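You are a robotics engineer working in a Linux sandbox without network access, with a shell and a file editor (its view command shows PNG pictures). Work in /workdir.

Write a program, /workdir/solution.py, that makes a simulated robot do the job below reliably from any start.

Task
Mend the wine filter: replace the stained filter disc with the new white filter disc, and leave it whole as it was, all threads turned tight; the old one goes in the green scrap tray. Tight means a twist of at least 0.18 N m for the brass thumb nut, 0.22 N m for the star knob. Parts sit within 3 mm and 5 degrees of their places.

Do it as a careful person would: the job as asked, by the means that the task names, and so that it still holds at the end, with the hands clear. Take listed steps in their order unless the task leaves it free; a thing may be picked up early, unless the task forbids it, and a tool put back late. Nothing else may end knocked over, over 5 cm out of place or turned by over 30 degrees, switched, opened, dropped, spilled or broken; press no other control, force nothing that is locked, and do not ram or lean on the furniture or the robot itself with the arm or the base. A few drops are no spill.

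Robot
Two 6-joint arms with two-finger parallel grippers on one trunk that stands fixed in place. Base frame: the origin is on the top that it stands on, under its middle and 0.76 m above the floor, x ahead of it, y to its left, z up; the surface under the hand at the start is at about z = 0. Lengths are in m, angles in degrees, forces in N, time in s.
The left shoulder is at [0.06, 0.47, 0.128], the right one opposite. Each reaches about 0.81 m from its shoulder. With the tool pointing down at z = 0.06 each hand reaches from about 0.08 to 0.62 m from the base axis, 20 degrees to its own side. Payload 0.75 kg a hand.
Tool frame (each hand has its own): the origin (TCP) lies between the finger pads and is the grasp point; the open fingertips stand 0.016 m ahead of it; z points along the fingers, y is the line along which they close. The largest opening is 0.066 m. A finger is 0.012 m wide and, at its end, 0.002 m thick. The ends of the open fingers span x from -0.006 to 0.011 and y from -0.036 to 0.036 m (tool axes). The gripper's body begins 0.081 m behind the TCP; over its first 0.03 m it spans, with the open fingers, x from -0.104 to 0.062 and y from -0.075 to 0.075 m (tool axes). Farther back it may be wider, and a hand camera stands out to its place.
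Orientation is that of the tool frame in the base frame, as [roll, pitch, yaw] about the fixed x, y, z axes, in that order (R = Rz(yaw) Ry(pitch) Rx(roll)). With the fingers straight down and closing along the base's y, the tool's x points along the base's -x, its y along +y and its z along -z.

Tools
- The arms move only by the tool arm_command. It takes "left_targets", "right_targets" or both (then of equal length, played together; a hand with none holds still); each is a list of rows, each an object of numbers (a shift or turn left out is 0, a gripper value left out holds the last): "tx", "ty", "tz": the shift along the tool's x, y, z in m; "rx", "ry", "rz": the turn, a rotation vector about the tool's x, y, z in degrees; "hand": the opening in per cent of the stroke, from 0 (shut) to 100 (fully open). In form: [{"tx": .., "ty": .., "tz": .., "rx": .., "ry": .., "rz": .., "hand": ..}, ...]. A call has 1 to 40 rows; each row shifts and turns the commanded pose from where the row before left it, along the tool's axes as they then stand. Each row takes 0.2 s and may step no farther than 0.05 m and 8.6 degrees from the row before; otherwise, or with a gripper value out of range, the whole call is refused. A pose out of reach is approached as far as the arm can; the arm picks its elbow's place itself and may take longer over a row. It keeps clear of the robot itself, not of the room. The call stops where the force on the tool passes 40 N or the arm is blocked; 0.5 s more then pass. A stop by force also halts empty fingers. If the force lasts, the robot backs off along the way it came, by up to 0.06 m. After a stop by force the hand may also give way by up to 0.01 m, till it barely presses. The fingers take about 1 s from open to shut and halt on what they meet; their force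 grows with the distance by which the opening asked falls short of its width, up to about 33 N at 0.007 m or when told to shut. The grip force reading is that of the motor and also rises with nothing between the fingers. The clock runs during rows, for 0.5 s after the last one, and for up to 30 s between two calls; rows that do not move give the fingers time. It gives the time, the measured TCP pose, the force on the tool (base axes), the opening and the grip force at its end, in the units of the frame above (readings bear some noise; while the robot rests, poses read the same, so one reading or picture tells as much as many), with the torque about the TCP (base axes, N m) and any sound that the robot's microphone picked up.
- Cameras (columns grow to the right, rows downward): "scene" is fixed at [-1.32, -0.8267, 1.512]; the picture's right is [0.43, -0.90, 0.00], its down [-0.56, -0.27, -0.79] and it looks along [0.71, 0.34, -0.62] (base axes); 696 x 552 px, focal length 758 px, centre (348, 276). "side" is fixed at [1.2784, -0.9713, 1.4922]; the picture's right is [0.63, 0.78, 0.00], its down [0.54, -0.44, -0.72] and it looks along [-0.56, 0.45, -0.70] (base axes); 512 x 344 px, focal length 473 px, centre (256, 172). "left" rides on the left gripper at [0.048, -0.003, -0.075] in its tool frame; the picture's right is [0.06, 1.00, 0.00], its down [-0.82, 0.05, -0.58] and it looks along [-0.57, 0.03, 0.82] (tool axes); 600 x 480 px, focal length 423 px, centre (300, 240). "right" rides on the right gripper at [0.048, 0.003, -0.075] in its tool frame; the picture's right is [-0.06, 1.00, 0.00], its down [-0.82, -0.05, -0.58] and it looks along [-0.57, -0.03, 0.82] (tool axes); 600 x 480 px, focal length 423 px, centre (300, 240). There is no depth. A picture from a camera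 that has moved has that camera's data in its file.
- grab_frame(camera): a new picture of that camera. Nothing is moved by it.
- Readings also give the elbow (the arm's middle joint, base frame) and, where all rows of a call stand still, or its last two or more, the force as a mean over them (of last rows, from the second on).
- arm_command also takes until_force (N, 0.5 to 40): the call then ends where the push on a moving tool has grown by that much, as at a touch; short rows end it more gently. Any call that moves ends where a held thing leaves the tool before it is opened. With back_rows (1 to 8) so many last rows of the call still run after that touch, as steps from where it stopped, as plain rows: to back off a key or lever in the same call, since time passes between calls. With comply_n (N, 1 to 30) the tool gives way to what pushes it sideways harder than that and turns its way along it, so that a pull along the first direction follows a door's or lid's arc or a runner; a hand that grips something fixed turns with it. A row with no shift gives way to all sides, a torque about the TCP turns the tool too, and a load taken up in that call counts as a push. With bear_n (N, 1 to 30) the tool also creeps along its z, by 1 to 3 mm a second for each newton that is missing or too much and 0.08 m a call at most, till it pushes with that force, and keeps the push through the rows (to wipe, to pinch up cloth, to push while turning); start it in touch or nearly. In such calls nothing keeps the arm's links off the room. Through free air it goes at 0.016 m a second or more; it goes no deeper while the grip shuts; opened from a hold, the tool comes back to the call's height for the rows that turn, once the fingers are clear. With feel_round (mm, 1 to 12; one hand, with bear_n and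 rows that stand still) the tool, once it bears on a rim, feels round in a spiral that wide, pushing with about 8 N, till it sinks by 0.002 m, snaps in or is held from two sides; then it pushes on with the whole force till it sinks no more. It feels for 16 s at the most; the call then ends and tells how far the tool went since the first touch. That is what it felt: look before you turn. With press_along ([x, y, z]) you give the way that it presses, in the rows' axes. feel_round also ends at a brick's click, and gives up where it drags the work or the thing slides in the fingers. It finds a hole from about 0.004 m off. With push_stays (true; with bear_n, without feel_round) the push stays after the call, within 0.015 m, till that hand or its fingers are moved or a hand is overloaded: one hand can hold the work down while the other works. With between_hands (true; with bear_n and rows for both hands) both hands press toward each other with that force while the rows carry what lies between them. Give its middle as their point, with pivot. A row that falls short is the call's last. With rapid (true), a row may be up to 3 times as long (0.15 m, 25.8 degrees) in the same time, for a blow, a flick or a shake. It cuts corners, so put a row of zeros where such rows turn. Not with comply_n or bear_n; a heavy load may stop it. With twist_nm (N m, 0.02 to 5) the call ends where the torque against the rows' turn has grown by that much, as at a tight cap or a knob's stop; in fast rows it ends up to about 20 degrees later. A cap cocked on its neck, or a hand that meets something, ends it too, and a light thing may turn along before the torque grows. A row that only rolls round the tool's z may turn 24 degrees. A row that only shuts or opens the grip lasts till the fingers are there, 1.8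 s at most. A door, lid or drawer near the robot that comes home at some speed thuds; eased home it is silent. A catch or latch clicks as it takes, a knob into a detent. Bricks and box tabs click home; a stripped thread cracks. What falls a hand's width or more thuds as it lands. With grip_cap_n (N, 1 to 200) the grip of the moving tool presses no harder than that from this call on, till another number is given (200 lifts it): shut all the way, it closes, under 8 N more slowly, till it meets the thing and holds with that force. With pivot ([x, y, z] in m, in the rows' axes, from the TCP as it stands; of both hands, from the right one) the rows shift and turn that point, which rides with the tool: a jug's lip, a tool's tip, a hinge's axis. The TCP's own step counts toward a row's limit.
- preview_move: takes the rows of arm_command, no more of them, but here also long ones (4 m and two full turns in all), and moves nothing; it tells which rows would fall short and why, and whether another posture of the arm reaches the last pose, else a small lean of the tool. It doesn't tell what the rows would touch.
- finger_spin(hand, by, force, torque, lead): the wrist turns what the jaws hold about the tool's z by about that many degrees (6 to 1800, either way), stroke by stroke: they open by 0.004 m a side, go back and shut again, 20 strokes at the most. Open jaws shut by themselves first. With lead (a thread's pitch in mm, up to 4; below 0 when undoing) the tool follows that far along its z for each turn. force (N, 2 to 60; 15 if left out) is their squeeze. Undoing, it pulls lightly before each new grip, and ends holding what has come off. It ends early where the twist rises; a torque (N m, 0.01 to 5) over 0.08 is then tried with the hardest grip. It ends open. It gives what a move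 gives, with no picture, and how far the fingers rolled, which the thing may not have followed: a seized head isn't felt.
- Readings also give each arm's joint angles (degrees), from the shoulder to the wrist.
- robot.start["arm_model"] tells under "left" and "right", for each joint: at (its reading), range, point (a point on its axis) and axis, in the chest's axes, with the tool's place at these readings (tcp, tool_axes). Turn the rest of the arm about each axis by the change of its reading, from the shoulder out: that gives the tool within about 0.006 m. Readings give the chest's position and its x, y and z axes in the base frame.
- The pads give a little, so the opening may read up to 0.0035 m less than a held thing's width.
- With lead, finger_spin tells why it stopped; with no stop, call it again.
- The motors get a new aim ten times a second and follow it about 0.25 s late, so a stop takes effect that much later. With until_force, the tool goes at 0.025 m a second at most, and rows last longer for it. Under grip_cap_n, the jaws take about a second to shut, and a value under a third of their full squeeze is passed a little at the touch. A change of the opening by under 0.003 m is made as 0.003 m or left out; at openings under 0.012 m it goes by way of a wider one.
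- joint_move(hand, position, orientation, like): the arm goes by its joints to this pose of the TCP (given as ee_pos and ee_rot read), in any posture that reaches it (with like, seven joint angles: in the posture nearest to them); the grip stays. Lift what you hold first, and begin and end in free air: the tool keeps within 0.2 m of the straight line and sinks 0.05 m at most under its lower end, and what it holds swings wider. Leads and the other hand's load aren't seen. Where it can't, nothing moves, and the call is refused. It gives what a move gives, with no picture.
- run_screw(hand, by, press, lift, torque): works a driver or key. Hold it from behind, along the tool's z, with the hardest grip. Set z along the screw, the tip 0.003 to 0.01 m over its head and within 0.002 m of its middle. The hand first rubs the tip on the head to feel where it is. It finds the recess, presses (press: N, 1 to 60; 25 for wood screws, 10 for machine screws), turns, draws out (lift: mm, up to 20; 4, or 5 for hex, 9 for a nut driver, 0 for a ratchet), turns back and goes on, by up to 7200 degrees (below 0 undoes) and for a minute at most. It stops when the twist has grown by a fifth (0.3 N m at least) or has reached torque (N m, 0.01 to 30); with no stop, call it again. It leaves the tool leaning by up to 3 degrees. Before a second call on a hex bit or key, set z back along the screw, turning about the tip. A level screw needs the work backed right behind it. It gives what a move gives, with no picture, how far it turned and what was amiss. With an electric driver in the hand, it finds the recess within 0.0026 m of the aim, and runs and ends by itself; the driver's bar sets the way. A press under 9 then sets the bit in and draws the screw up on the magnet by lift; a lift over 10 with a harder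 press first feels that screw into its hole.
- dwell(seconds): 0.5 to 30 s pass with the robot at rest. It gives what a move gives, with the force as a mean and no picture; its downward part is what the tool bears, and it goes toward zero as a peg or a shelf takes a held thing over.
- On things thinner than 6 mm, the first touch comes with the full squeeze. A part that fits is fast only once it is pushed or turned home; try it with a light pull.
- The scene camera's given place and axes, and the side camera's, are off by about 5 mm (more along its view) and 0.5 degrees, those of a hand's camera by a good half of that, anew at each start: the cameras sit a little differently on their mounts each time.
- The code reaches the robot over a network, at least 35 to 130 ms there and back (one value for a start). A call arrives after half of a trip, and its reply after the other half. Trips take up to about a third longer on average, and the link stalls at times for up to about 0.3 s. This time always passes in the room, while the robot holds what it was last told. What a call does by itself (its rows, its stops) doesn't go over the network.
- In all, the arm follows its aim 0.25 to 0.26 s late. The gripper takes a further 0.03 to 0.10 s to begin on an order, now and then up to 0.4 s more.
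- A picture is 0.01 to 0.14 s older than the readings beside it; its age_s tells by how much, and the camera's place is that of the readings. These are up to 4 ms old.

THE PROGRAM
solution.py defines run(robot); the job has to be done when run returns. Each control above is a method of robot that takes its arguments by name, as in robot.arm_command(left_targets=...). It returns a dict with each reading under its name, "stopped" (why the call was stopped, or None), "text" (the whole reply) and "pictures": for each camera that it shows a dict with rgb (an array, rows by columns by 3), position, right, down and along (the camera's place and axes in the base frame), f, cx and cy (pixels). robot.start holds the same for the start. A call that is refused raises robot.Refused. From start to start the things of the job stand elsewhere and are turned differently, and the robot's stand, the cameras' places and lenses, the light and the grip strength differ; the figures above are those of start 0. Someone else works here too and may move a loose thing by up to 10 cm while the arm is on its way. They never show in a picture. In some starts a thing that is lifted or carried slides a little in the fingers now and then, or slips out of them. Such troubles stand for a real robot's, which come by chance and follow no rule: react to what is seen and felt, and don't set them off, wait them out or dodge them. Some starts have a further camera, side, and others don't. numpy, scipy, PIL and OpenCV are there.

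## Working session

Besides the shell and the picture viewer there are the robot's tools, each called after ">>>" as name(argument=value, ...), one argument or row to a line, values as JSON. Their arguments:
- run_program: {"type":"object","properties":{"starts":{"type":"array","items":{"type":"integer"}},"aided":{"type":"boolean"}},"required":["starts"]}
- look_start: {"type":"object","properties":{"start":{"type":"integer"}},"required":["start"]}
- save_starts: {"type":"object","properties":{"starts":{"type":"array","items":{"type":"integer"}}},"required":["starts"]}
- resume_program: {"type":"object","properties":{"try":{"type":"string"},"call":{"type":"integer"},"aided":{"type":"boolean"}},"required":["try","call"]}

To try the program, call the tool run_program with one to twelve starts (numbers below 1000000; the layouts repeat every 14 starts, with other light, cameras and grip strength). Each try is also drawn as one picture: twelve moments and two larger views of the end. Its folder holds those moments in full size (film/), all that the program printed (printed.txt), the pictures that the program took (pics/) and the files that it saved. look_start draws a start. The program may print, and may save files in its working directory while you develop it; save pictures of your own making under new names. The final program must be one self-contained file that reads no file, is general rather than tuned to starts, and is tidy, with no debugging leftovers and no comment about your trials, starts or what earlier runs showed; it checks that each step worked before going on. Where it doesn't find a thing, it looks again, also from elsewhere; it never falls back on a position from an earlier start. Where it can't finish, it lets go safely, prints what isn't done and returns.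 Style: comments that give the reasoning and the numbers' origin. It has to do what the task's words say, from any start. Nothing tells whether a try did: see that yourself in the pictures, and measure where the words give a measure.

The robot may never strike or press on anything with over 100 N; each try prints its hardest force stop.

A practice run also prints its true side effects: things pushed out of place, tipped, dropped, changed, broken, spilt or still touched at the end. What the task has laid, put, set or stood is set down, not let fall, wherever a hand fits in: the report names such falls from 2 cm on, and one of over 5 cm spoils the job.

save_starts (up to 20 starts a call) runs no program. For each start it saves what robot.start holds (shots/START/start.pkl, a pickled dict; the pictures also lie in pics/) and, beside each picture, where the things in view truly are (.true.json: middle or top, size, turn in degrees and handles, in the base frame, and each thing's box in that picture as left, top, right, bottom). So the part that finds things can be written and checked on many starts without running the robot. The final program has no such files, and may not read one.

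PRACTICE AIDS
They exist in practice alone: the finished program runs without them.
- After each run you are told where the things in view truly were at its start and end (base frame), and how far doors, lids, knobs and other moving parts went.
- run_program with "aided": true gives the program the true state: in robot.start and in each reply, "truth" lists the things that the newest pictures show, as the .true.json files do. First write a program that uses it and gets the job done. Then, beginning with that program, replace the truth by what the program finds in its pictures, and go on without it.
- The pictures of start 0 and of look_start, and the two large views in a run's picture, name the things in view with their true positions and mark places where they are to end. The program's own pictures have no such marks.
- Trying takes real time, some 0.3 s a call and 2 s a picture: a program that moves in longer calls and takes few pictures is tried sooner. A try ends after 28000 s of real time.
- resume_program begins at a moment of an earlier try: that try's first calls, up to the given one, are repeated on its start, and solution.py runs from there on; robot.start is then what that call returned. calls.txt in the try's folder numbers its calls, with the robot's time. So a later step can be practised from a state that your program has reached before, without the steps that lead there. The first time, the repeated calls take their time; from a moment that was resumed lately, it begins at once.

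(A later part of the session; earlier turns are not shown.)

```bash
cd /workdir && cmp solution.py old/final_051.py && echo same && wc -l solution.py src/*.py && diff -r src old/src_051 && echo srcsame
```

```text
same
  1564 solution.py
   451 src/a_vision.py
   388 src/b_arm.py
   760 src/c_job.py
  3163 total
srcsame
```

```bash
cd /workdir && cat src/c_job.py
```

```text
# ---------------------------------------------------------------- The work

TIPS = 0.016  # the fingertips, ahead of the TCP
OPEN = 0.066  # the fingers' largest opening
ROD_TOP = 0.134  # over the table
TRAVEL = 0.2  # a height of the TCP at which the fingertips pass 3 cm over the knob
HIGH = 0.32  # for looking round and resting: over carafe and leaflet, and 0.4 m of table in the picture
SIDE = 0.5  # the TCP's limit to either side: the table ends about 0.1 farther out, on the left at a wall
STROKE = 165 * RAD  # of the last joint either way, 10 degrees short of its stops
SPIN = 155 * RAD  # the same, less what the other joints' errors may add
LEAN = 45 * RAD  # any more, and the hand's body would touch the table before the fingers do


def hand_points(opening):
    """Points on the fingers (see finger_edges), the hand's body (from the robot's data), camera and wrist in the tool
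    frame, and the margin that each should keep: 1 mm at the tips, and more where the shape is less well known."""
    fingers = [(x + slope * back, side * (opening / 2 + 0.001 + flare * back), TIPS - back)
               for back in (0, 0.005, 0.01, 0.02, 0.035, 0.05, 0.07) for side in (-1, 1)
               for x, slope in ((-0.0014, -0.355), (0.0084, 0.2)) for flare in (0.1, 0.435)]
    body = [(x, y, z) for x in np.linspace(-0.104, 0.062, 8) for y in np.linspace(-0.075, 0.075, 7) for z in (-0.081, -0.14)
            if abs(x) < 0.035 or abs(y) < 0.03]
    points = np.array(fingers + body + [(0.062, 0, -0.065), (0, 0, -0.2), (0, 0, -0.25)])
    return points, 0.001 + 0.05 * (TIPS - points[:, 2]) + 2 * (TIPS - points[:, 2]) ** 3


class Hand:
    """An arm at work, with what it knows of the table in its own calibrated frame."""

    def __init__(self, robot, side, far):
        self.arm = Arm(robot, side)
        self.far = far  # so far beyond the filter stand tall things that the hand keeps away from
        self.foot = None  # where the filter's axis meets the table
        self.centred = False  # whether foot has been checked since the last mishap
        self.board = None  # the middle of the new disc's board
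        self.fixtures = []  # that board and the filter's nozzles, as cylinders
        self.stack = []  # the parts on the rod, from below
        self.places = {}  # where each part was last seen
        self.spots = {}  # where each part that comes off is to stand
        self.astray = {}  # parts that may not be upright, each with its likely axis
        self.lean = 0.0  # the hand's lean at which the held part is upright
        self.held = Fit(np.zeros(3), np.eye(3), 0.0)  # the held part's pose in the tool frame

    # What stands where

    def seat(self, part):
        return self.foot + UP * part.seat

    def on_rod(self, place):
        return apart(place, self.foot) < 0.012

    def off_mast(self, place):
        """How far place is from the robot's own mast and from all that lies behind it, as this arm sees it. The mast
        stands on the table at the origin and leans back."""
        return np.hypot(max(place[0], 0), max(-self.arm.inward * place[1], 0))

    def others(self, part):
        """The filter's base and rod, the fixtures, and the parts other than this one, as upright cylinders."""
        x, y, z = self.foot
        solids = [(x, y, 0.082, z, z + 0.034), (x, y, 0.006, z, z + ROD_TOP)] + self.fixtures
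        for other, top in {**self.places, **{other: self.seat(other) for other in self.stack}}.items():
            if other is not part:
                solids += [(*top[:2], radius, top[2] + low, top[2] + high) for _, _, radius, low, high in other.solids]
        return solids

    def things(self, part):
        """The table and all else that the hand keeps off, as upright cylinders."""
        x, y, z = self.foot
        solids = [(x, y, 2, z - 1, z),
                  (x + self.far + 5, y, 5, z + 0.03, z + 0.27),  # a wall, in effect, before the tall things
                  (x, SIDE + 0.104 + 5, 5, z, 1),  # the room's wall
                  (0, 0, 0.045, z, z + 0.08)]  # the mast's foot
        solids += [(back, 0, 0.035, z, 1) for back in (0, -0.05, -0.1, -0.15)]  # the mast, and the table that it overhangs
        return solids + self.others(part)

    def map_fixtures(self, views):
        """See how the board and the base are turned: a fallen part tends to come to rest against them. The board is
        0.15 square and 0.0135 thick, and of wood; the two brass nozzles, 0.016 up, reach out from 0.08 to 0.108."""
        z = self.foot[2]
        # In the yellow channel the white disc reads 0.09, the wood 0.2 to 0.3, and brass 0.55.
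        corner = find_heading(views, self.board + UP * 0.0135, 0.09, 0.16, 4)
        nozzle = find_heading(views, self.foot + UP * 0.016, 0.097, 0.42, 2)
        # Circles that touch two of the board's edges fill it to within 2 mm; the peg for the disc is in its middle.
        circles = [(self.board + (0.075 - radius) * 2 ** 0.5 * toward(corner + k * np.pi / 2), radius + 0.001, 0.0135)
                   for radius in (0.075, 0.045, 0.024, 0.01) for k in range(4)] + [(self.board, 0.006, 0.03)]
        circles += [(self.foot + side * out * toward(nozzle), 0.007, 0.023) for side in (-1, 1) for out in (0.086, 0.094, 0.102)]
        self.fixtures = [(*middle[:2], radius, z, z + height) for middle, radius, height in circles]

    def free_spots(self, part):
        """Places on the table where the part and the hand have room, the nearest to the filter first."""
        # The open fingers need 0.05; the base's nozzles reach out 0.11 and the board's corners 0.106. From 0.24 to 0.48
        # off the shoulder the arm isn't folded up and can still lift the dome over the rod; 0.19 keeps it off the mast.
        room = max(part.radius + 0.01, 0.05)
        taken = [(self.board, 0.106)] + [(spot, other.radius + 0.025) for other, spot in self.spots.items() if other is not part]
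        for radius in np.arange(0.115 + room, 0.4, 0.01):
            ring = [self.foot + radius * toward(angle) for angle in np.arange(0, 360, 5) * RAD]
            ring = [(min(apart(spot, place) - size for place, size in taken), tuple(spot)) for spot in ring
                    if 0.24 < apart(spot, self.arm.shoulder) < 0.48 and self.off_mast(spot) > 0.19 and spot[0] > 0]
            yield from (np.array(spot) for gap, spot in sorted(ring, reverse=True) if gap > room)

    def reserve(self, part):
        self.spots[part] = next(self.free_spots(part), None)
        if self.spots[part] is None:
            raise Failed("there is no room for the %s" % part.name)

    # Looking

    def travel(self, tcp, axes, height=TRAVEL):
        """To tcp, by way of a height that clears the filter, and round the mast."""
        arm = self.arm
        if apart(tcp, arm.tcp) < 0.03:
            return arm.move(tcp, axes)
        if arm.tcp[2] < height - 0.01:
            arm.move(at_height(arm.tcp, height), arm.axes)
        if min(map(self.off_mast, np.linspace(arm.tcp, tcp, 12))) < min(0.1, self.off_mast(arm.tcp), self.off_mast(tcp)):
            corner = np.array([0.15, -arm.inward * 0.15, arm.tcp[2]])
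            arm.move(corner, arm.down(corner, self.present_spin()))
        arm.move([at_height(tcp, height), tcp] if tcp[2] < height - 0.01 else tcp, axes)

    def rest(self):
        """Up and back before the hand's own shoulder, out of the other's way."""
        place = at_height(self.arm.shoulder + 0.22 * toward(self.arm.inward * 10 * RAD), HIGH)
        self.travel(place, self.arm.down(place), HIGH)

    def lookouts(self, guess=None):
        """Views from high up, each with the middle of what it shows: of guess from three sides, as the fingers hide
        much of each picture, then from a fan of poses, the best for guess first."""
        arm = self.arm
        for spin in () if guess is None else (0, 80, -80):
            view = self.look_at(guess, spin, 0.11, HIGH)
            if view:
                yield view, guess
        # The pictures overlap by about half. The camera, tilted on the hand, sees the table 0.12 beyond the TCP.
        fan = [at_height(arm.shoulder + radius * toward(arm.inward * bearing * RAD), HIGH)
               for radius, bearing in chain(product((0.25, 0.42), (55, 80, 30, 5)), product([0.15], (35, 95)))]
        fan = [(place, place + 0.12 * toward(arm.bearing(place))) for place in fan if self.off_mast(place) > 0.14]
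        for place, middle in fan if guess is None else sorted(fan, key=lambda pair: apart(pair[1], guess)):
            self.travel(place, arm.down(place), HIGH)
            yield arm.look(), middle

    def look_round(self, part, z, guess=None, give=0.003, lean=0.002):
        """Likely places of the upright part with its top at the height z, from one lookout after the other."""
        for view, middle in self.lookouts(guess):
            fit = find(view, part, at_height(middle, z), 0.25, give, lean)
            if fit:
                yield fit.top

    def look_at(self, point, spin, back, z):
        """A view of point from the height z and so far back, turned by spin degrees; None if there is no room there."""
        arm = self.arm
        heading = arm.bearing(point) - arm.inward * spin * RAD
        place = at_height(point - back * toward(heading), z)
        if apart(place, arm.shoulder) < 0.14 or abs(place[1]) > SIDE:
            return None
        place = arm.in_reach(place, arm.down(place))
        # The hand's body stands out by 0.104, and the open fingers by about 0.05.
        if self.off_mast(place) < 0.15 or z < HIGH and self.foot is not None and place[0] + 0.05 > self.foot[0] + self.far:
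            return None
        spin = arm.spin(place, turn(UP * (heading - arm.bearing(place))) @ arm.down(place))
        self.travel(place, arm.down(place, np.clip(spin, -SPIN, SPIN)))
        return arm.look()

    def seek_tray(self):
        """The middle of the tray's floor. What shows only in part is looked at squarely, from up to three sides."""
        for view, _ in self.lookouts(self.spots.get(OLD)):
            middle, whole = find_tray(view, self.foot[2])
            for spin in (0, 70, -70):
                view = middle is not None and not whole and self.look_at(middle, spin, 0.12, HIGH)
                if view:
                    middle, whole = find_tray(view, self.foot[2])
            if whole:
                return middle
        raise Failed("the tray can't be found")

    def calibrate(self, part, top, poses):
        """Calibrate the arm on the disc near top; gives its top, or None if the views don't agree, and those views.
        The poses (as for look_at) differ in spin, distance and height, so that each joint's offset shows in its own way."""
        arm = self.arm
        views, sightings = [], []
        for pose in poses:
            view = self.look_at(top, *pose)
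            fit = view and find(view, part, top, 0.06, 0.015, 0.2)
            if fit:
                views.append(view)
                sightings.append((arm.q, (fit.top - view.place) @ view.axes, fit.axes[:, 2] @ view.axes))
                top, worst = arm.calibrate(sightings)
                say("cal", mm(top), mm(worst), (arm.errors[:6] / RAD).round(1))  #D
        for view, (q, _, _) in zip(views, sightings):
            view.place, view.axes = arm.camera(q)
        # Half a pixel is under 1 mm at the disc: a miss of 3 mm means a false sighting, or that the disc was moved.
        return top if len(sightings) >= 4 and worst < 0.003 else None, views

    def plain_axes(self, part, top, spin):
        """Tool axes for the grip from above. The fingers lean outward only by as much as the arm needs to reach."""
        # The stained disc, the farthest from its arm, has to rise over the rod at this lean: see over_rod.
        highest = at_height(top, self.foot[2] + 0.182) if part is OLD and self.on_rod(top) else top + UP * 0.03
        for self.lean in np.arange(0, -41, -4) * RAD:
            if apart(self.arm.in_reach(highest, self.arm.down(top, 0.0, self.lean)), highest) == 0:
                break
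        return self.arm.down(top, 0.0 if self.lean else spin, self.lean)

    def hover(self, part, top, spin=0.0):
        """The top of the upright part that is expected at top, from close by; None if it isn't there at that height."""
        self.travel(top + UP * 0.06, self.plain_axes(part, top, spin))
        fit = find(self.arm.look(), part, top, 0.035)
        return fit.top if fit and abs(fit.top[2] - top[2]) < 0.006 else None

    def possible(self, part, fit, sunk):
        """Whether the part can lie so, where a hand can get at it: no deeper in the table than sunk (7 mm more in other
        things, whose shapes are rough), no higher than on the rod or the dome, not where the lower disc is, and not among
        the tall things."""
        lowest = fit.hull(part)[:, 2].min() - self.foot[2]
        return (-sunk < lowest < (ROD_TOP + 0.015 if apart(fit.top, self.foot) < 0.13 else 0.1)
                and gaps(fit.hull(part), self.others(part)).min() > -sunk - 0.007
                and np.linalg.norm(fit.at(part.waist) - self.seat(LOWER) - UP * LOWER.waist) > 0.014
                and fit.top[0] < self.foot[0] + self.far + 0.04 and abs(fit.top[1]) < SIDE + 0.04)

    def inspect(self, part, point):
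        """The pose of a part that lies anyhow at point, from three sides; None if it isn't that part."""
        z = max(point[2] + 0.11, TRAVEL)
        views = (self.look_at(point, spin, 0.04 + 0.7 * (z - point[2]), z) for spin in (0, 70, -70, 130, -130, 35, -35))
        # A view counts only if nothing is in the way from 3 cm off point on: even the clear dome fades what is behind it.
        views = (view for view in views if view and gaps(np.linspace(point, view.place, 40)[6:], self.others(part)).min() > 0)
        views = list(islice(views, 3))
        if len(views) < 2:
            return None
        for view in views:
            view.things = self.others(part)
        fits = [agree(views, part, fit) for view in views for fit in find_lying(view, part, point, 0.045, 2)[:3]]
        # One view alone may get the place right and the axis wrong, so every way of lying is tried there with all views.
        fits += [agree(views, part, Fit(best.at(part.waist) - axes[:, 2] * part.waist, axes, 0.0))
                 for best in best_first(fits)[:1] if best.share > 0.4 for axes in lying_ways()]
        fits += [agree(views, part, fit.turned_over(part)) for fit in best_first(fits)[:2]]
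        # The dome's faint edges are the easiest to mistake, so more of them have to fit.
        fits = [fit for fit in fits if fit.share > (0.65 if part is DOME else 0.55) and self.possible(part, fit, 0.005)]
        say("  inspect", part.name, [(mm(f.at(-part.height / 2)).tolist(), round(f.tilt / RAD), f.share.round(2).item()) for f in best_first(fits)[:3]])  #D
        things = self.things(part)

        def merit(fit):
            # A part rests on something, most likely on points round its middle rather than to one side. The nut looks the
< truncated lines 242-458 >
...ign(askew) * np.pi / 2
        self.lean = np.clip(askew - aim, -LEAN, LEAN)
        spot, new_spin = self.choose_spot(part, [self.lean, -np.sign(aim) * LEAN] if aim else [self.lean])
        self.spots[part] = spot
        height = max(TRAVEL, *(self.over_rod(part, arm.down(tcp, spin, tilt)) for tilt in (lean, 0, self.lean)))
        arm.move(at_height(arm.tcp, height), axes)
        if abs(lean) + abs(self.lean) > 20 * RAD:  # spin with the fingers down, clear of the stretched wrist
            arm.move(at_height(arm.tcp, height), arm.down(tcp, spin))
            arm.move(at_height(spot, height), arm.down(spot, new_spin))
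            arm.move(at_height(spot, height), arm.down(spot, new_spin, self.lean))
        self.put_down(part, spot, new_spin)
        self.straighten()

    def straighten(self):
        """Straight up, and the fingers straight down again."""
        arm = self.arm
        above = at_height(arm.tcp, max(arm.tcp[2], TRAVEL))
        if arm.tcp[2] < TRAVEL - 0.015:
            arm.move(above, arm.axes)
        arm.move(above, arm.down(above, self.present_spin()))

    # Threads

    def regrip(self, part, top, q6):
        """Open, wind the wrist back to q6 and grip again, centred anew: the base may have shifted. Gives the top."""
        arm = self.arm
        for _ in range(3):
            arm.let_go()
            arm.roll(q6 - arm.q[5])
            axes = arm.down(top, arm.spin(*arm.pose()))
            arm.nudge(self.grip_place(part, top) + UP * 0.011, axes)
            if self.seize(part, top, axes):
                return self.places[part]
        raise Failed("the %s can't be gripped again" % part.name)

    def comes_up(self):
        """A light pull, too weak to lift the filter: whether the held part is off its thread."""
        arm = self.arm
        return arm.slide(arm.tcp + UP * 0.008, arm.down(arm.tcp, arm.spin(*arm.pose())), give=0.0075, play=0.001)

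    def unscrew(self, part):
        """Stroke by stroke, each nearly a turn, till the part comes up; six strokes are to spare."""
        arm, top = self.arm, self.places[part]
        for stroke in range(int(part.thread / part.pitch) + 6):
            risen, start = top[2] - self.seat(part)[2], arm.q[5]
            if stroke or risen < part.thread - 0.002:  # one that has dropped back onto the rod may be free as it is
                arm.press(0.004)
                # Well off its seat it runs free; should it jam, fingers that go on turning would drag the filter along.
                arm.roll(STROKE - start, 18, **({"twist_nm": 0.3} if risen > 0.003 else {}))
            if self.comes_up():
                say("OFF after", stroke + 1)  #D
                return
            top = self.regrip(part, top + UP * part.pitch * (arm.q[5] - start) / (2 * np.pi), -STROKE)
        raise Failed("the %s doesn't come off" % part.name)

    def thread_on(self, part):
        """Bring the held part over the rod and down it, to its seat or the beginning of its thread."""
        say("FIT", part.name)  #D
        arm = self.arm
        axes = arm.down(self.foot, self.present_spin(), self.lean)
        height = self.over_rod(part, axes)
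        # The wide dome can go down round the rod unsteered, till its neck is 5 cm over the rod's end.
        entry = min(height, self.foot[2] + 0.195)
        arm.move([at_height(arm.tcp, height), at_height(self.foot, height), at_height(self.foot, entry)], axes)
        self.in_hand(part)
        rest = self.seat(part) + UP * part.thread
        tcp = rest - axes @ self.held.top
        # Short, steered steps onto the rod's end, longer ones along it, and at last a push beyond the seat.
        arm.slide(at_height(tcp, arm.tcp[2] - 0.016), axes)
        if arm.tcp[2] < tcp[2] + 0.02 or arm.slide(tcp + UP * 0.014, axes, 0.008, give=0.009, play=0.001):
            arm.slide(tcp - UP * 0.008, axes, 0.005, give=0.008, play=0.001)
        self.in_hand(part)
        say("fitted", part.name, mm(self.held_top() - rest))  #D
        if self.held_top()[2] > rest[2] + 0.0045:
            raise Failed("the %s doesn't go on" % part.name)
        # The nut's thread takes only one way up; the other way, it slides on down the rod.
        if part is NUT and self.held_top()[2] < rest[2] - 0.005:
            self.held = self.held.turned_over(part)
            raise Failed("the %s is upside down" % part.name)
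        self.places[part] = rest
        self.stack.append(part)

    def tighten(self, part, friction):
        """One stroke in short steps; whether the twist beyond the wrist's friction has reached 1.6 times what is asked,
        or 1.25 times in three steps running: the margin covers the friction's scatter of about 0.05 N m.
        Fingers that skid round the part push the hand off the axis. At 4 mm that ends the stroke, before they drag the
        filter along, and one step with the lesser twist will do."""
        arm = self.arm
        start, firm, twist = arm.tcp, [], 0.0
        while arm.q[5] > -STROKE + 5 * RAD:
            arm.roll(-(4 if twist > 0.05 else 15) * RAD, still=3)
            twist = arm.twist - friction
            firm.append(twist > 1.25 * part.tight)
            if twist > 1.6 * part.tight or sum(firm[-3:]) == 3:
                return True
            if apart(arm.tcp, start) > 0.004:
                return any(firm)
        return False

    def screw_on(self, part):
        """Run the held part down its thread and tighten it. The strokes that run free show the wrist's own friction."""
        arm, top = self.arm, self.places[part]
        friction = []
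        for stroke in range(int(part.thread / part.pitch) + 6):
            arm.press(0.006)
            to_go, start = top[2] - self.seat(part)[2], arm.q[5]
            if to_go < part.pitch + 0.0012:  # within a stroke of the seat, as far as the camera can tell
                if self.tighten(part, np.median(friction or [0.15])):  # 0.15: this wrist's usual friction
                    say("TIGHT", arm.twist, friction)  #D
                    return
            elif arm.roll(-STROKE - start, 15, still=3, twist_nm=0.25):
                friction.append(arm.twist)
            elif to_go > part.pitch + 0.004:
                self.unscrew(part)
                raise Failed("the %s's thread is crossed" % part.name)
            if stroke == 0 and self.comes_up():
                raise Failed("the %s's thread doesn't take" % part.name)
            top = self.regrip(part, top + UP * part.pitch * (arm.q[5] - start) / (2 * np.pi), STROKE)
        raise Failed("the %s doesn't get tight" % part.name)

    # The steps of the job

    def locate(self, part, spin, passed):
        """The top of the part, upright on the rod or on its spot. One that is elsewhere is first brought to its spot."""
        for _ in range(5):
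            top = None if part in self.astray else self.hover(part, self.places[part], spin)
            if top is not None:
                self.places[part] = top
                return top
            fit = self.seek(part)
            self.places[part] = fit.top
            # Level and at its height, it is on the rod: it has dropped onto it, or the whole filter has been moved.
            level = fit.tilt < 5 * RAD and -0.004 < fit.top[2] - self.seat(part)[2] < part.thread + 0.004
            on_rod = level and (part in self.stack or apart(fit.top, self.foot) < 0.005)
            self.stack = [other for other in self.stack if other is not part] + [part] * bool(on_rod)
            if on_rod:
                self.foot[:2] = fit.top[:2]
                self.astray.pop(part, None)
                continue
            self.astray[part] = fit.axes[:, 2]
            if part not in self.spots:
                self.reserve(part)
            self.stand_up(part, fit, passed)
        raise Failed("the %s doesn't stay upright" % part.name)

    def centre(self):
        """Find the filter's axis by the uppermost part on it, and see that this sits at its height."""
        part = self.stack[-1]
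        for guess in chain([self.seat(part)], self.look_round(part, self.seat(part)[2], self.foot)):
            top = self.hover(part, guess)
            say("SEATED", part.name, top is not None and mm(top - self.seat(part)))  #D
            if top is not None and -0.005 < top[2] - self.seat(part)[2] < 0.003:
                if part.pitch or apart(top, self.foot) > 0.0015:  # a disc or the dome sits off the axis by its play
                    self.foot[:2] = top[:2]
                self.places[part], self.centred = top, True
                return
        raise Failed("the %s isn't seen in its place" % part.name)

    def take_off(self, part, passed):
        """From wherever it is, bring the part to its spot, and see that it stands there."""
        spin = -SPIN if part.pitch else 0.0
        self.places.setdefault(part, self.seat(part))
        top = self.locate(part, spin, passed)
        if part in self.stack or apart(top, self.spots[part]) > 0.03:
            self.pick(part, top, spin)
            if part.pitch and part in self.stack:
                self.unscrew(part)
            self.lift(part)
            self.put_down(part, self.spots[part], self.present_spin())
            self.locate(part, self.present_spin(), passed)

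    def put_on(self, part, passed):
        """From wherever it is, bring the part to its seat, tighten it, and see that it sits there."""
        spin = SPIN if part.pitch else 0.0
        top = self.locate(part, spin, passed)
        if part not in self.stack and not self.centred:
            self.centre()
            top = self.locate(part, spin, passed)
        self.pick(part, top, spin)
        if part not in self.stack or not part.pitch:
            self.lift(part)
            self.thread_on(part)
        if part.pitch:
            self.screw_on(part)
        self.arm.let_go()
        self.arm.move(at_height(self.arm.tcp, self.seat(part)[2] + 0.06), self.arm.axes)
        self.centre()
        self.spots.pop(part, None)

    def withdraw(self):
        """Leave a step that went wrong: what is held is set down on its spot, or left on its thread; the hand goes up."""
        arm, part = self.arm, self.arm.load
        if part and not (part.pitch and part in self.stack and not self.comes_up()):
            if part not in self.spots:
                self.reserve(part)
            self.lift(part)
            self.put_down(part, self.spots[part], self.present_spin())
        arm.let_go()
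        self.straighten()

    def persist(self, step, part):
        """Do a step; after a slip or a miss, look afresh and do it again."""
        passed, failed = [], False
        for _ in range(6):
            try:
                if failed:
                    self.withdraw()
                return step(part, passed)
            except Lost:
                raise
            except Failed as why:
                print("Trying again:", why)
                say("AGAIN", why)  #D
                failed, self.centred = True, False
                if isinstance(why, Slipped):
                    self.astray[part], self.places[part] = UP, self.held_top()
        raise Failed("the %s couldn't be brought to its place" % part.name)


def survey(worker, helper):
    """Calibrate the left arm on the new disc, find the filter, and choose where its parts are to wait."""
    worker.arm.wake()
    helper.arm.wake()
    helper.rest()
    on_board = 0.042  # the board's 0.014 and the disc's own height
    for top in worker.look_round(NEW, on_board, give=0.015, lean=0.2):
        top, views = worker.calibrate(NEW, top, [(50, 0.08, 0.25), (-40, 0.09, 0.2), (10, 0.06, 0.13), (70, 0.1, 0.21),
                                                 (-120, 0.08, 0.21), (130, 0.15, 0.22), (135, 0.2, 0.21)])
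        if top is not None:
            break
    else:
        raise Failed("the new disc can't be found")
    worker.places[NEW], worker.board = top, top - UP * on_board
    table = worker.board[2]
    # The search begins straight ahead of the mast, where both arms reach.
    for top in worker.look_round(KNOB, table + KNOB.seat, at_height(top * [1, 0, 0], table)):
        top = worker.hover(KNOB, top)
        if top is not None:
            break
    else:
        raise Failed("the filter can't be found")
    worker.foot, worker.stack = at_height(top, table), [LOWER, OLD, NUT, DOME, KNOB]
    worker.map_fixtures(views)
    for part in (DOME, KNOB, NUT):
        worker.reserve(part)


def scrap(worker, helper):
    """Calibrate the right arm on the stained disc, find the tray, and lay the disc in it."""
    worker.rest()
    for top in helper.look_round(OLD, OLD.seat, worker.foot, give=0.015, lean=0.2):
        top, _ = helper.calibrate(OLD, top, [(-25, 0.15, 0.27), (40, 0.1, 0.22), (0, 0.12, 0.25), (-25, 0.07, 0.19),
                                             (-55, 0.11, 0.24), (-85, 0.08, 0.21)])
        if top is not None:
            break
    else:
        raise Failed("the stained disc can't be found")
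    helper.foot, helper.stack = top - UP * OLD.seat, [LOWER, OLD]
    # The tray is loose too, so it is found again afterwards; 0.03 off its middle the disc would lie on its rim.
    for _ in range(3):
        helper.spots[OLD] = helper.seek_tray()
        if OLD not in helper.stack and apart(helper.places[OLD], helper.spots[OLD]) <= 0.03:
            break
        helper.persist(helper.take_off, OLD)
    else:
        raise Failed("the stained disc isn't in the tray")
    helper.rest()
    worker.stack.remove(OLD)
    worker.centre()


def steps(worker, helper):
    """The steps of the job in their order, each with its name."""
    yield "find the new disc and the filter", partial(survey, worker, helper)
    for part in (KNOB, DOME, NUT):
        yield "take off the " + part.name, partial(worker.persist, worker.take_off, part)
    yield "lay the stained disc in the tray", partial(scrap, worker, helper)
    for part in (NEW, NUT, DOME, KNOB):
        yield ("tighten the " if part.pitch else "put on the ") + part.name, partial(worker.persist, worker.put_on, part)
    yield "take the hands away", worker.rest


def run(robot):
    robot = Proxy(robot)  #D
    # Glass and carafe stand from 0.29 beyond the filter on the left, the leaflet from 0.2 on the right.
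    hands = Hand(robot, "left", far=0.29), Hand(robot, "right", far=0.2)
    to_do = dict(steps(*hands))
    try:
        for name, step in list(to_do.items()):
            step()
            del to_do[name]
        print("The filter is mended.")
    except (Failed, robot.Refused) as why:
        print("Stopped: %s. Not done: %s." % (why, "; ".join(to_do)))
        say("FAILED", why)  #D
        for hand in hands:
            try:
                hand.withdraw()
                hand.rest()
            except (Failed, robot.Refused) as why:
                print("The %s hand isn't clear: %s." % (hand.arm.side, why))
    finally:  #D
        robot.finish()  #D
```

```bash
cd /workdir && sed -n 238,462p src/c_job.py
```

```text
        things = self.things(part)

        def merit(fit):
            # A part rests on something, most likely on points round its middle rather than to one side. The nut looks the
            # same from both ends: it counts as lying the way it was last known to.
            gap = gaps(fit.hull(part), things)
            steady = apart(fit.hull(part)[gap < gap.min() + 0.003].mean(axis=0), fit.at(part.waist)) < part.radius / 2
            same_way = part is NUT and fit.axes[:, 2] @ self.astray.get(part, UP) > 0
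            return fit.share + 0.08 * (abs(gap.min()) < 0.004) * (1 + steady) + 0.2 * same_way

        return max(fits, key=merit, default=None)

    def seek(self, part):
        """The pose of a part that isn't where or as it was left. It is looked for at the height of the table and of the
        filter, and the two likeliest things in each view are inspected."""
        say("SEEK", part.name)  #D
        guess = self.places[part]
        # A part that was last over the filter may have dropped back onto the rod, where it is hard to tell from afar.
        fit = apart(guess, self.foot) < 0.08 and self.inspect(part, self.seat(part) + UP * (part.waist + part.thread))
        if fit:
            return fit
        for view, middle in self.lookouts(guess):
            fits = [fit for z in (0.02, 0.11) for fit in find_lying(view, part, at_height(middle, self.foot[2] + z), 0.25, 6)]
            fits = [fit for fit in best_first(fits) if fit.share > 0.55 and self.possible(part, fit, 0.02)]
            passed = []
            for fit in fits:
                point = fit.at(part.waist)
                if len(passed) < 2 and all(view.off_ray(other, point) > 0.015 for other in passed):
                    say("  candidate", mm(point), round(fit.tilt / RAD), "%.2f" % fit.share)  #D
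                    passed.append(point)
                    fit = self.inspect(part, point)
                    if fit:
                        return fit
        raise Lost("the %s can't be found" % part.name)

    # Taking and setting down

    def grip_place(self, part, top):
        """The TCP's place for the deepest grip. On a thread the fingertips stay 4.5 mm over what lies below, as a stroke
        takes them down by a pitch."""
        depth = part.depth
        if part.pitch and self.on_rod(top):
            depth = min(depth, top[2] - self.seat(part)[2] + part.height - 0.0045)
        return top + UP * (TIPS - depth)

    def close_in(self, part, fit, tcp, axes):
        """Down round the part to tcp, and shut; whether the part is held. On the filter, only a centred grip will do."""
        arm = self.arm
        if not arm.slide(tcp, axes):
            # Off the filter heights are less sure, and fingertips that land a little early are on what lies below.
            if arm.tcp[2] > tcp[2] + (0.003 if part in self.stack else 0.006):
                return False
            if part not in self.stack:
                tcp = at_height(tcp, max(tcp[2], arm.tcp[2]))
        if not arm.settle(tcp, axes) and part in self.stack:
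            return False
        say("  ready", mm((arm.tcp - tcp) @ axes))  #D
        self.held = Fit((fit.top - arm.tcp) @ arm.axes, axes.T @ fit.axes, fit.share)
        return arm.shut_on(part, part.span(self.held.axes[:, 2]))

    def seize(self, part, top, axes):
        """From just above the upright part: a last look, down round it and shut."""
        fit = find(self.arm.look(), part, top, 0.012)
        if not fit:
            return False
        self.places[part] = fit.top
        if part in self.stack:
            self.foot[:2] = fit.top[:2]
        return self.close_in(part, fit, self.grip_place(part, fit.top), axes)

    def pick(self, part, top, spin):
        """Grip the upright part from above."""
        say("PICK", part.name)  #D
        axes = self.plain_axes(part, top, spin)
        self.travel(top + UP * 0.035, axes)
        if not (self.arm.slide(self.grip_place(part, top) + UP * 0.014, axes, step=0.007) and self.seize(part, top, axes)):
            raise Failed("the %s wasn't gripped" % part.name)

    def in_hand(self, part):
        """Measure anew where the held, upright part's top lies in the tool frame: it may have slid."""
        arm = self.arm
        fit = find(arm.look(), part, self.held_top(), 0.008, 0.004, 0.1, least=0.4)
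        if fit:
            say("held", part.name, mm((fit.top - arm.tcp) @ arm.axes), "slid", mm((fit.top - arm.tcp) @ arm.axes - self.held.top), ((fit.axes[:, 2] @ arm.axes)[:2] / RAD).round(1), "share %.2f" % fit.share, arm.opening)  #D
            self.held = self.held._replace(top=(fit.top - arm.tcp) @ arm.axes)

    def held_top(self):
        return self.arm.tcp + self.arm.axes @ self.held.top

    def hang(self, part, axes):
        """How far the held part hangs below the TCP."""
        return -(self.held.hull(part) @ axes.T)[:, 2].min()

    def present_spin(self):
        return np.clip(self.arm.spin(*self.arm.pose()), -SPIN, SPIN)

    def over_rod(self, part, axes):
        """The TCP's height at which the held part clears the rod, even after sliding down the whole length of its grip."""
        return self.foot[2] + ROD_TOP + self.hang(part, axes) + 0.016

    def lift(self, part):
        """Up off the rod, the peg or the table. On the rod the hand is steered until the bore is off it."""
        arm = self.arm
        start, axes = arm.tcp, arm.axes
        free = min(self.over_rod(part, axes) - 0.02, self.foot[2] + 0.16)
        if not self.on_rod(self.held_top()):
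            arm.slide(start + UP * 0.012, axes, step=0.007, play=0.001)
        elif start[2] < free and not arm.slide(at_height(start, free), axes, 0.012, give=0.025, play=0.001):
            raise Failed("the %s sticks on the rod" % part.name)
        if part in self.stack:
            self.stack.remove(part)

    def put_down(self, part, spot, spin):
        """Carry the held part to spot, lower it till it stands, and let go."""
        say("PUT", part.name, mm(spot))  #D
        arm = self.arm
        axes = arm.down(spot, spin, self.lean)
        height = self.over_rod(part, axes)
        arm.move([at_height(arm.tcp, height), at_height(spot, height), spot + UP * (self.hang(part, axes) + 0.04)], axes)
        axis = axes @ self.held.axes[:, 2]
        if angle_between(axis, UP) < 8 * RAD:
            self.in_hand(part)
        tcp = at_height(spot - axes @ self.held.top, spot[2] + self.hang(part, axes))
        arm.move(tcp + UP * 0.014, axes)
        arm.slide(tcp - UP * 0.01, axes, 0.005, give=0.007)
        say("down at", mm(arm.tcp - tcp))  #D
        self.places[part] = at_height(self.held_top(), spot[2] + part.height)
        arm.let_go()
        arm.move(at_height(arm.tcp, self.places[part][2] + 0.06), axes)
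        self.astray[part] = axis
        if angle_between(axis, UP) < 30 * RAD:  # it tips back onto its foot; locate() sees whether it did
            del self.astray[part]

    # A part that has fallen or been moved

    def room(self, tcp, axes, things, opening=OPEN):
        """By how much the hand at this pose keeps its margins to the things."""
        points, margins = hand_points(opening)
        return (gaps(tcp + points @ axes.T, things) - margins).min()

    def choose_grip(self, part, fit, passed):
        """TCP, spin, lean and opening for a grip across the part's axis, as nearly from its top as the arm and the room
        allow. The fingers close along a level line, so that the hand can come straight down. Where the part lies against
        something, they open by no more than 7 mm a side, or take it by its ends."""
        arm, (table, *things), axis = self.arm, self.things(part), fit.axes[:, 2]
        # Spins go in steps of 15 degrees from the one that closes square to the axis. The shutting fingers turn a part
        # that is one such step off, or two when they meet its flat ends.
        across = (np.arctan2(axis[1], axis[0]) - arm.bearing(fit.at(part.grasp))) % (15 * RAD)
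        grips = []
        for spin, lean in product(across + np.arange(-180, 166, 15) * RAD, np.linspace(-LEAN, LEAN, 9)):
            axes = arm.down(fit.at(part.grasp), spin, lean)
            held = axis @ axes
            span, askew = part.span(held), np.arccos(np.clip(-held[2], -1, 1))
            point, skew, most = ((fit.at(part.grasp), abs(held[1]), 0.27) if span == part.width else
                                 (fit.at(-part.height / 2), np.hypot(held[0], held[2]), 0.51))
            if skew > most or askew > 150 * RAD or span + 0.014 > OPEN:
                continue
            # In radians: turning to be done later counts most, and 1 more if it needs a second grip; a like grip that
            # has failed counts 1.5, a shallow one up to 0.7, a close shave 0.3, and each millimetre of missing room 0.4.
            # With room to spare, the wide opening wins: it forgives more.
            cost = (askew + 0.8 * abs(lean) + 2 * skew + 0.05 * abs(spin) + (askew > LEAN + 15 * RAD)
                    + 1.5 * sum(abs(spin - other) < 40 * RAD for other in passed))
            for past in (0.013, 0.009, 0.006, 0.003):  # how far the fingertips reach past the point
                tcp = point - axes @ [0.003, 0, TIPS - past]
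                if self.room((tcp - fit.top) @ fit.axes, fit.axes.T @ axes, part.solids, span + 0.014) < -0.0015:
                    continue
                for opening in (OPEN, span + 0.014):
                    beside = self.room(tcp, axes, things, opening)
                    lack = -min(beside, self.room(tcp, axes, [table], opening), 0)
                    if lack < 0.03:  # the margins and the things' rough shapes can't account for more
                        grips.append((cost + 0.002 / past + 0.05 * (opening < OPEN) - 40 * min(beside, 0.008) + 400 * lack,
                                      tuple(tcp), spin, lean, opening))
        for cost, tcp, spin, lean, opening in sorted(grips):
            if arm.reaches(np.array(tcp), spin, lean):
                say("  grip plan", mm(np.array(tcp)), round(spin / RAD), round(lean / RAD), "open", mm(opening), "held", (axis @ arm.down(np.array(tcp), spin, lean)).round(2), "room", mm(self.room(np.array(tcp), arm.down(np.array(tcp), spin, lean), things, opening)), "cost %.2f" % cost)  #D
                return np.array(tcp), spin, lean, opening
        raise Lost("the %s lies where the hand can't take it" % part.name)

    def choose_spot(self, part, leans):
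        """A spot and a spin at which the hand can lean by each of these angles: the first with room, else the roomiest."""
        arm, things, now = self.arm, self.things(part), self.present_spin()
        best = None
        for spot in chain([self.spots[part]], [] if part is OLD else self.free_spots(part)):
            for spin in sorted(np.arange(-150, 151, 30) * RAD, key=lambda spin: abs(spin - now)):
                tcp = spot + UP * max(self.hang(part, arm.down(spot, spin, leans[0])), 0.025)
                room = min(self.room(tcp, arm.down(spot, spin, lean), things) for lean in leans)
                if (best is None or room > best[0] + 0.002) and all(arm.reaches(tcp, spin, lean) for lean in leans):
                    if room > 0:
                        return spot, spin
                    best = room, spot, spin
        if best is None:
            raise Failed("there is no room to stand the %s up" % part.name)
        return best[1:]

    def stand_up(self, part, fit, passed):
        """Take the part as it lies and set it down on its spot: upright if the hand's lean allows, else on its side,
        from where the next grip can stand it up. passed holds the spins of grips that have come to nothing."""
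        say("STAND UP", part.name, mm(fit.top), round(fit.tilt / RAD))  #D
        arm = self.arm
        tcp, spin, lean, opening = self.choose_grip(part, fit, passed)
        passed.append(spin)
        axes, above = arm.down(tcp, spin, lean), at_height(tcp, max(tcp[2] + 0.07, TRAVEL))
        self.travel(above, arm.down(tcp, spin))
        arm.move(above, axes)
        arm.move(tcp + UP * 0.045, axes)
        # A last look from the grip's own posture takes out what is left of the arm's errors.
        view = arm.look()
        view.things = self.others(part)
        seen = (fit.tilt < 4 * RAD and find(view, part, fit.top, 0.012)
                or refine([view], part.rims, fit.top, fit.axes, 0.002, 0.03, (14, 10, 6, 3, 2)))
        say("  last look", mm(seen.top - fit.top), "%.2f" % seen.share)  #D
        if seen.share > 0.45 and np.linalg.norm(seen.top - fit.top) < 0.01:
            fit, tcp = seen, tcp + seen.at(part.grasp) - fit.at(part.grasp)
        arm.send([], hand=100 * opening / OPEN)
        if not (arm.slide(tcp + UP * 0.012, axes, step=0.008) and self.close_in(part, fit, tcp, axes)):
            raise Failed("the %s wasn't gripped" % part.name)
        passed.clear()
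        self.lift(part)
        # A part that is set down up to 25 degrees askew rights itself. One held by its ends is set down as it lay.
        askew = np.arctan2(self.held.axes[0, 2], -self.held.axes[2, 2]) if arm.span == part.width else lean
        aim = 0.0 if abs(askew) < LEAN + 25 * RAD else np.sign(askew) * np.pi / 2
        self.lean = np.clip(askew - aim, -LEAN, LEAN)
        spot, new_spin = self.choose_spot(part, [self.lean, -np.sign(aim) * LEAN] if aim else [self.lean])
        self.spots[part] = spot
        height = max(TRAVEL, *(self.over_rod(part, arm.down(tcp, spin, tilt)) for tilt in (lean, 0, self.lean)))
```

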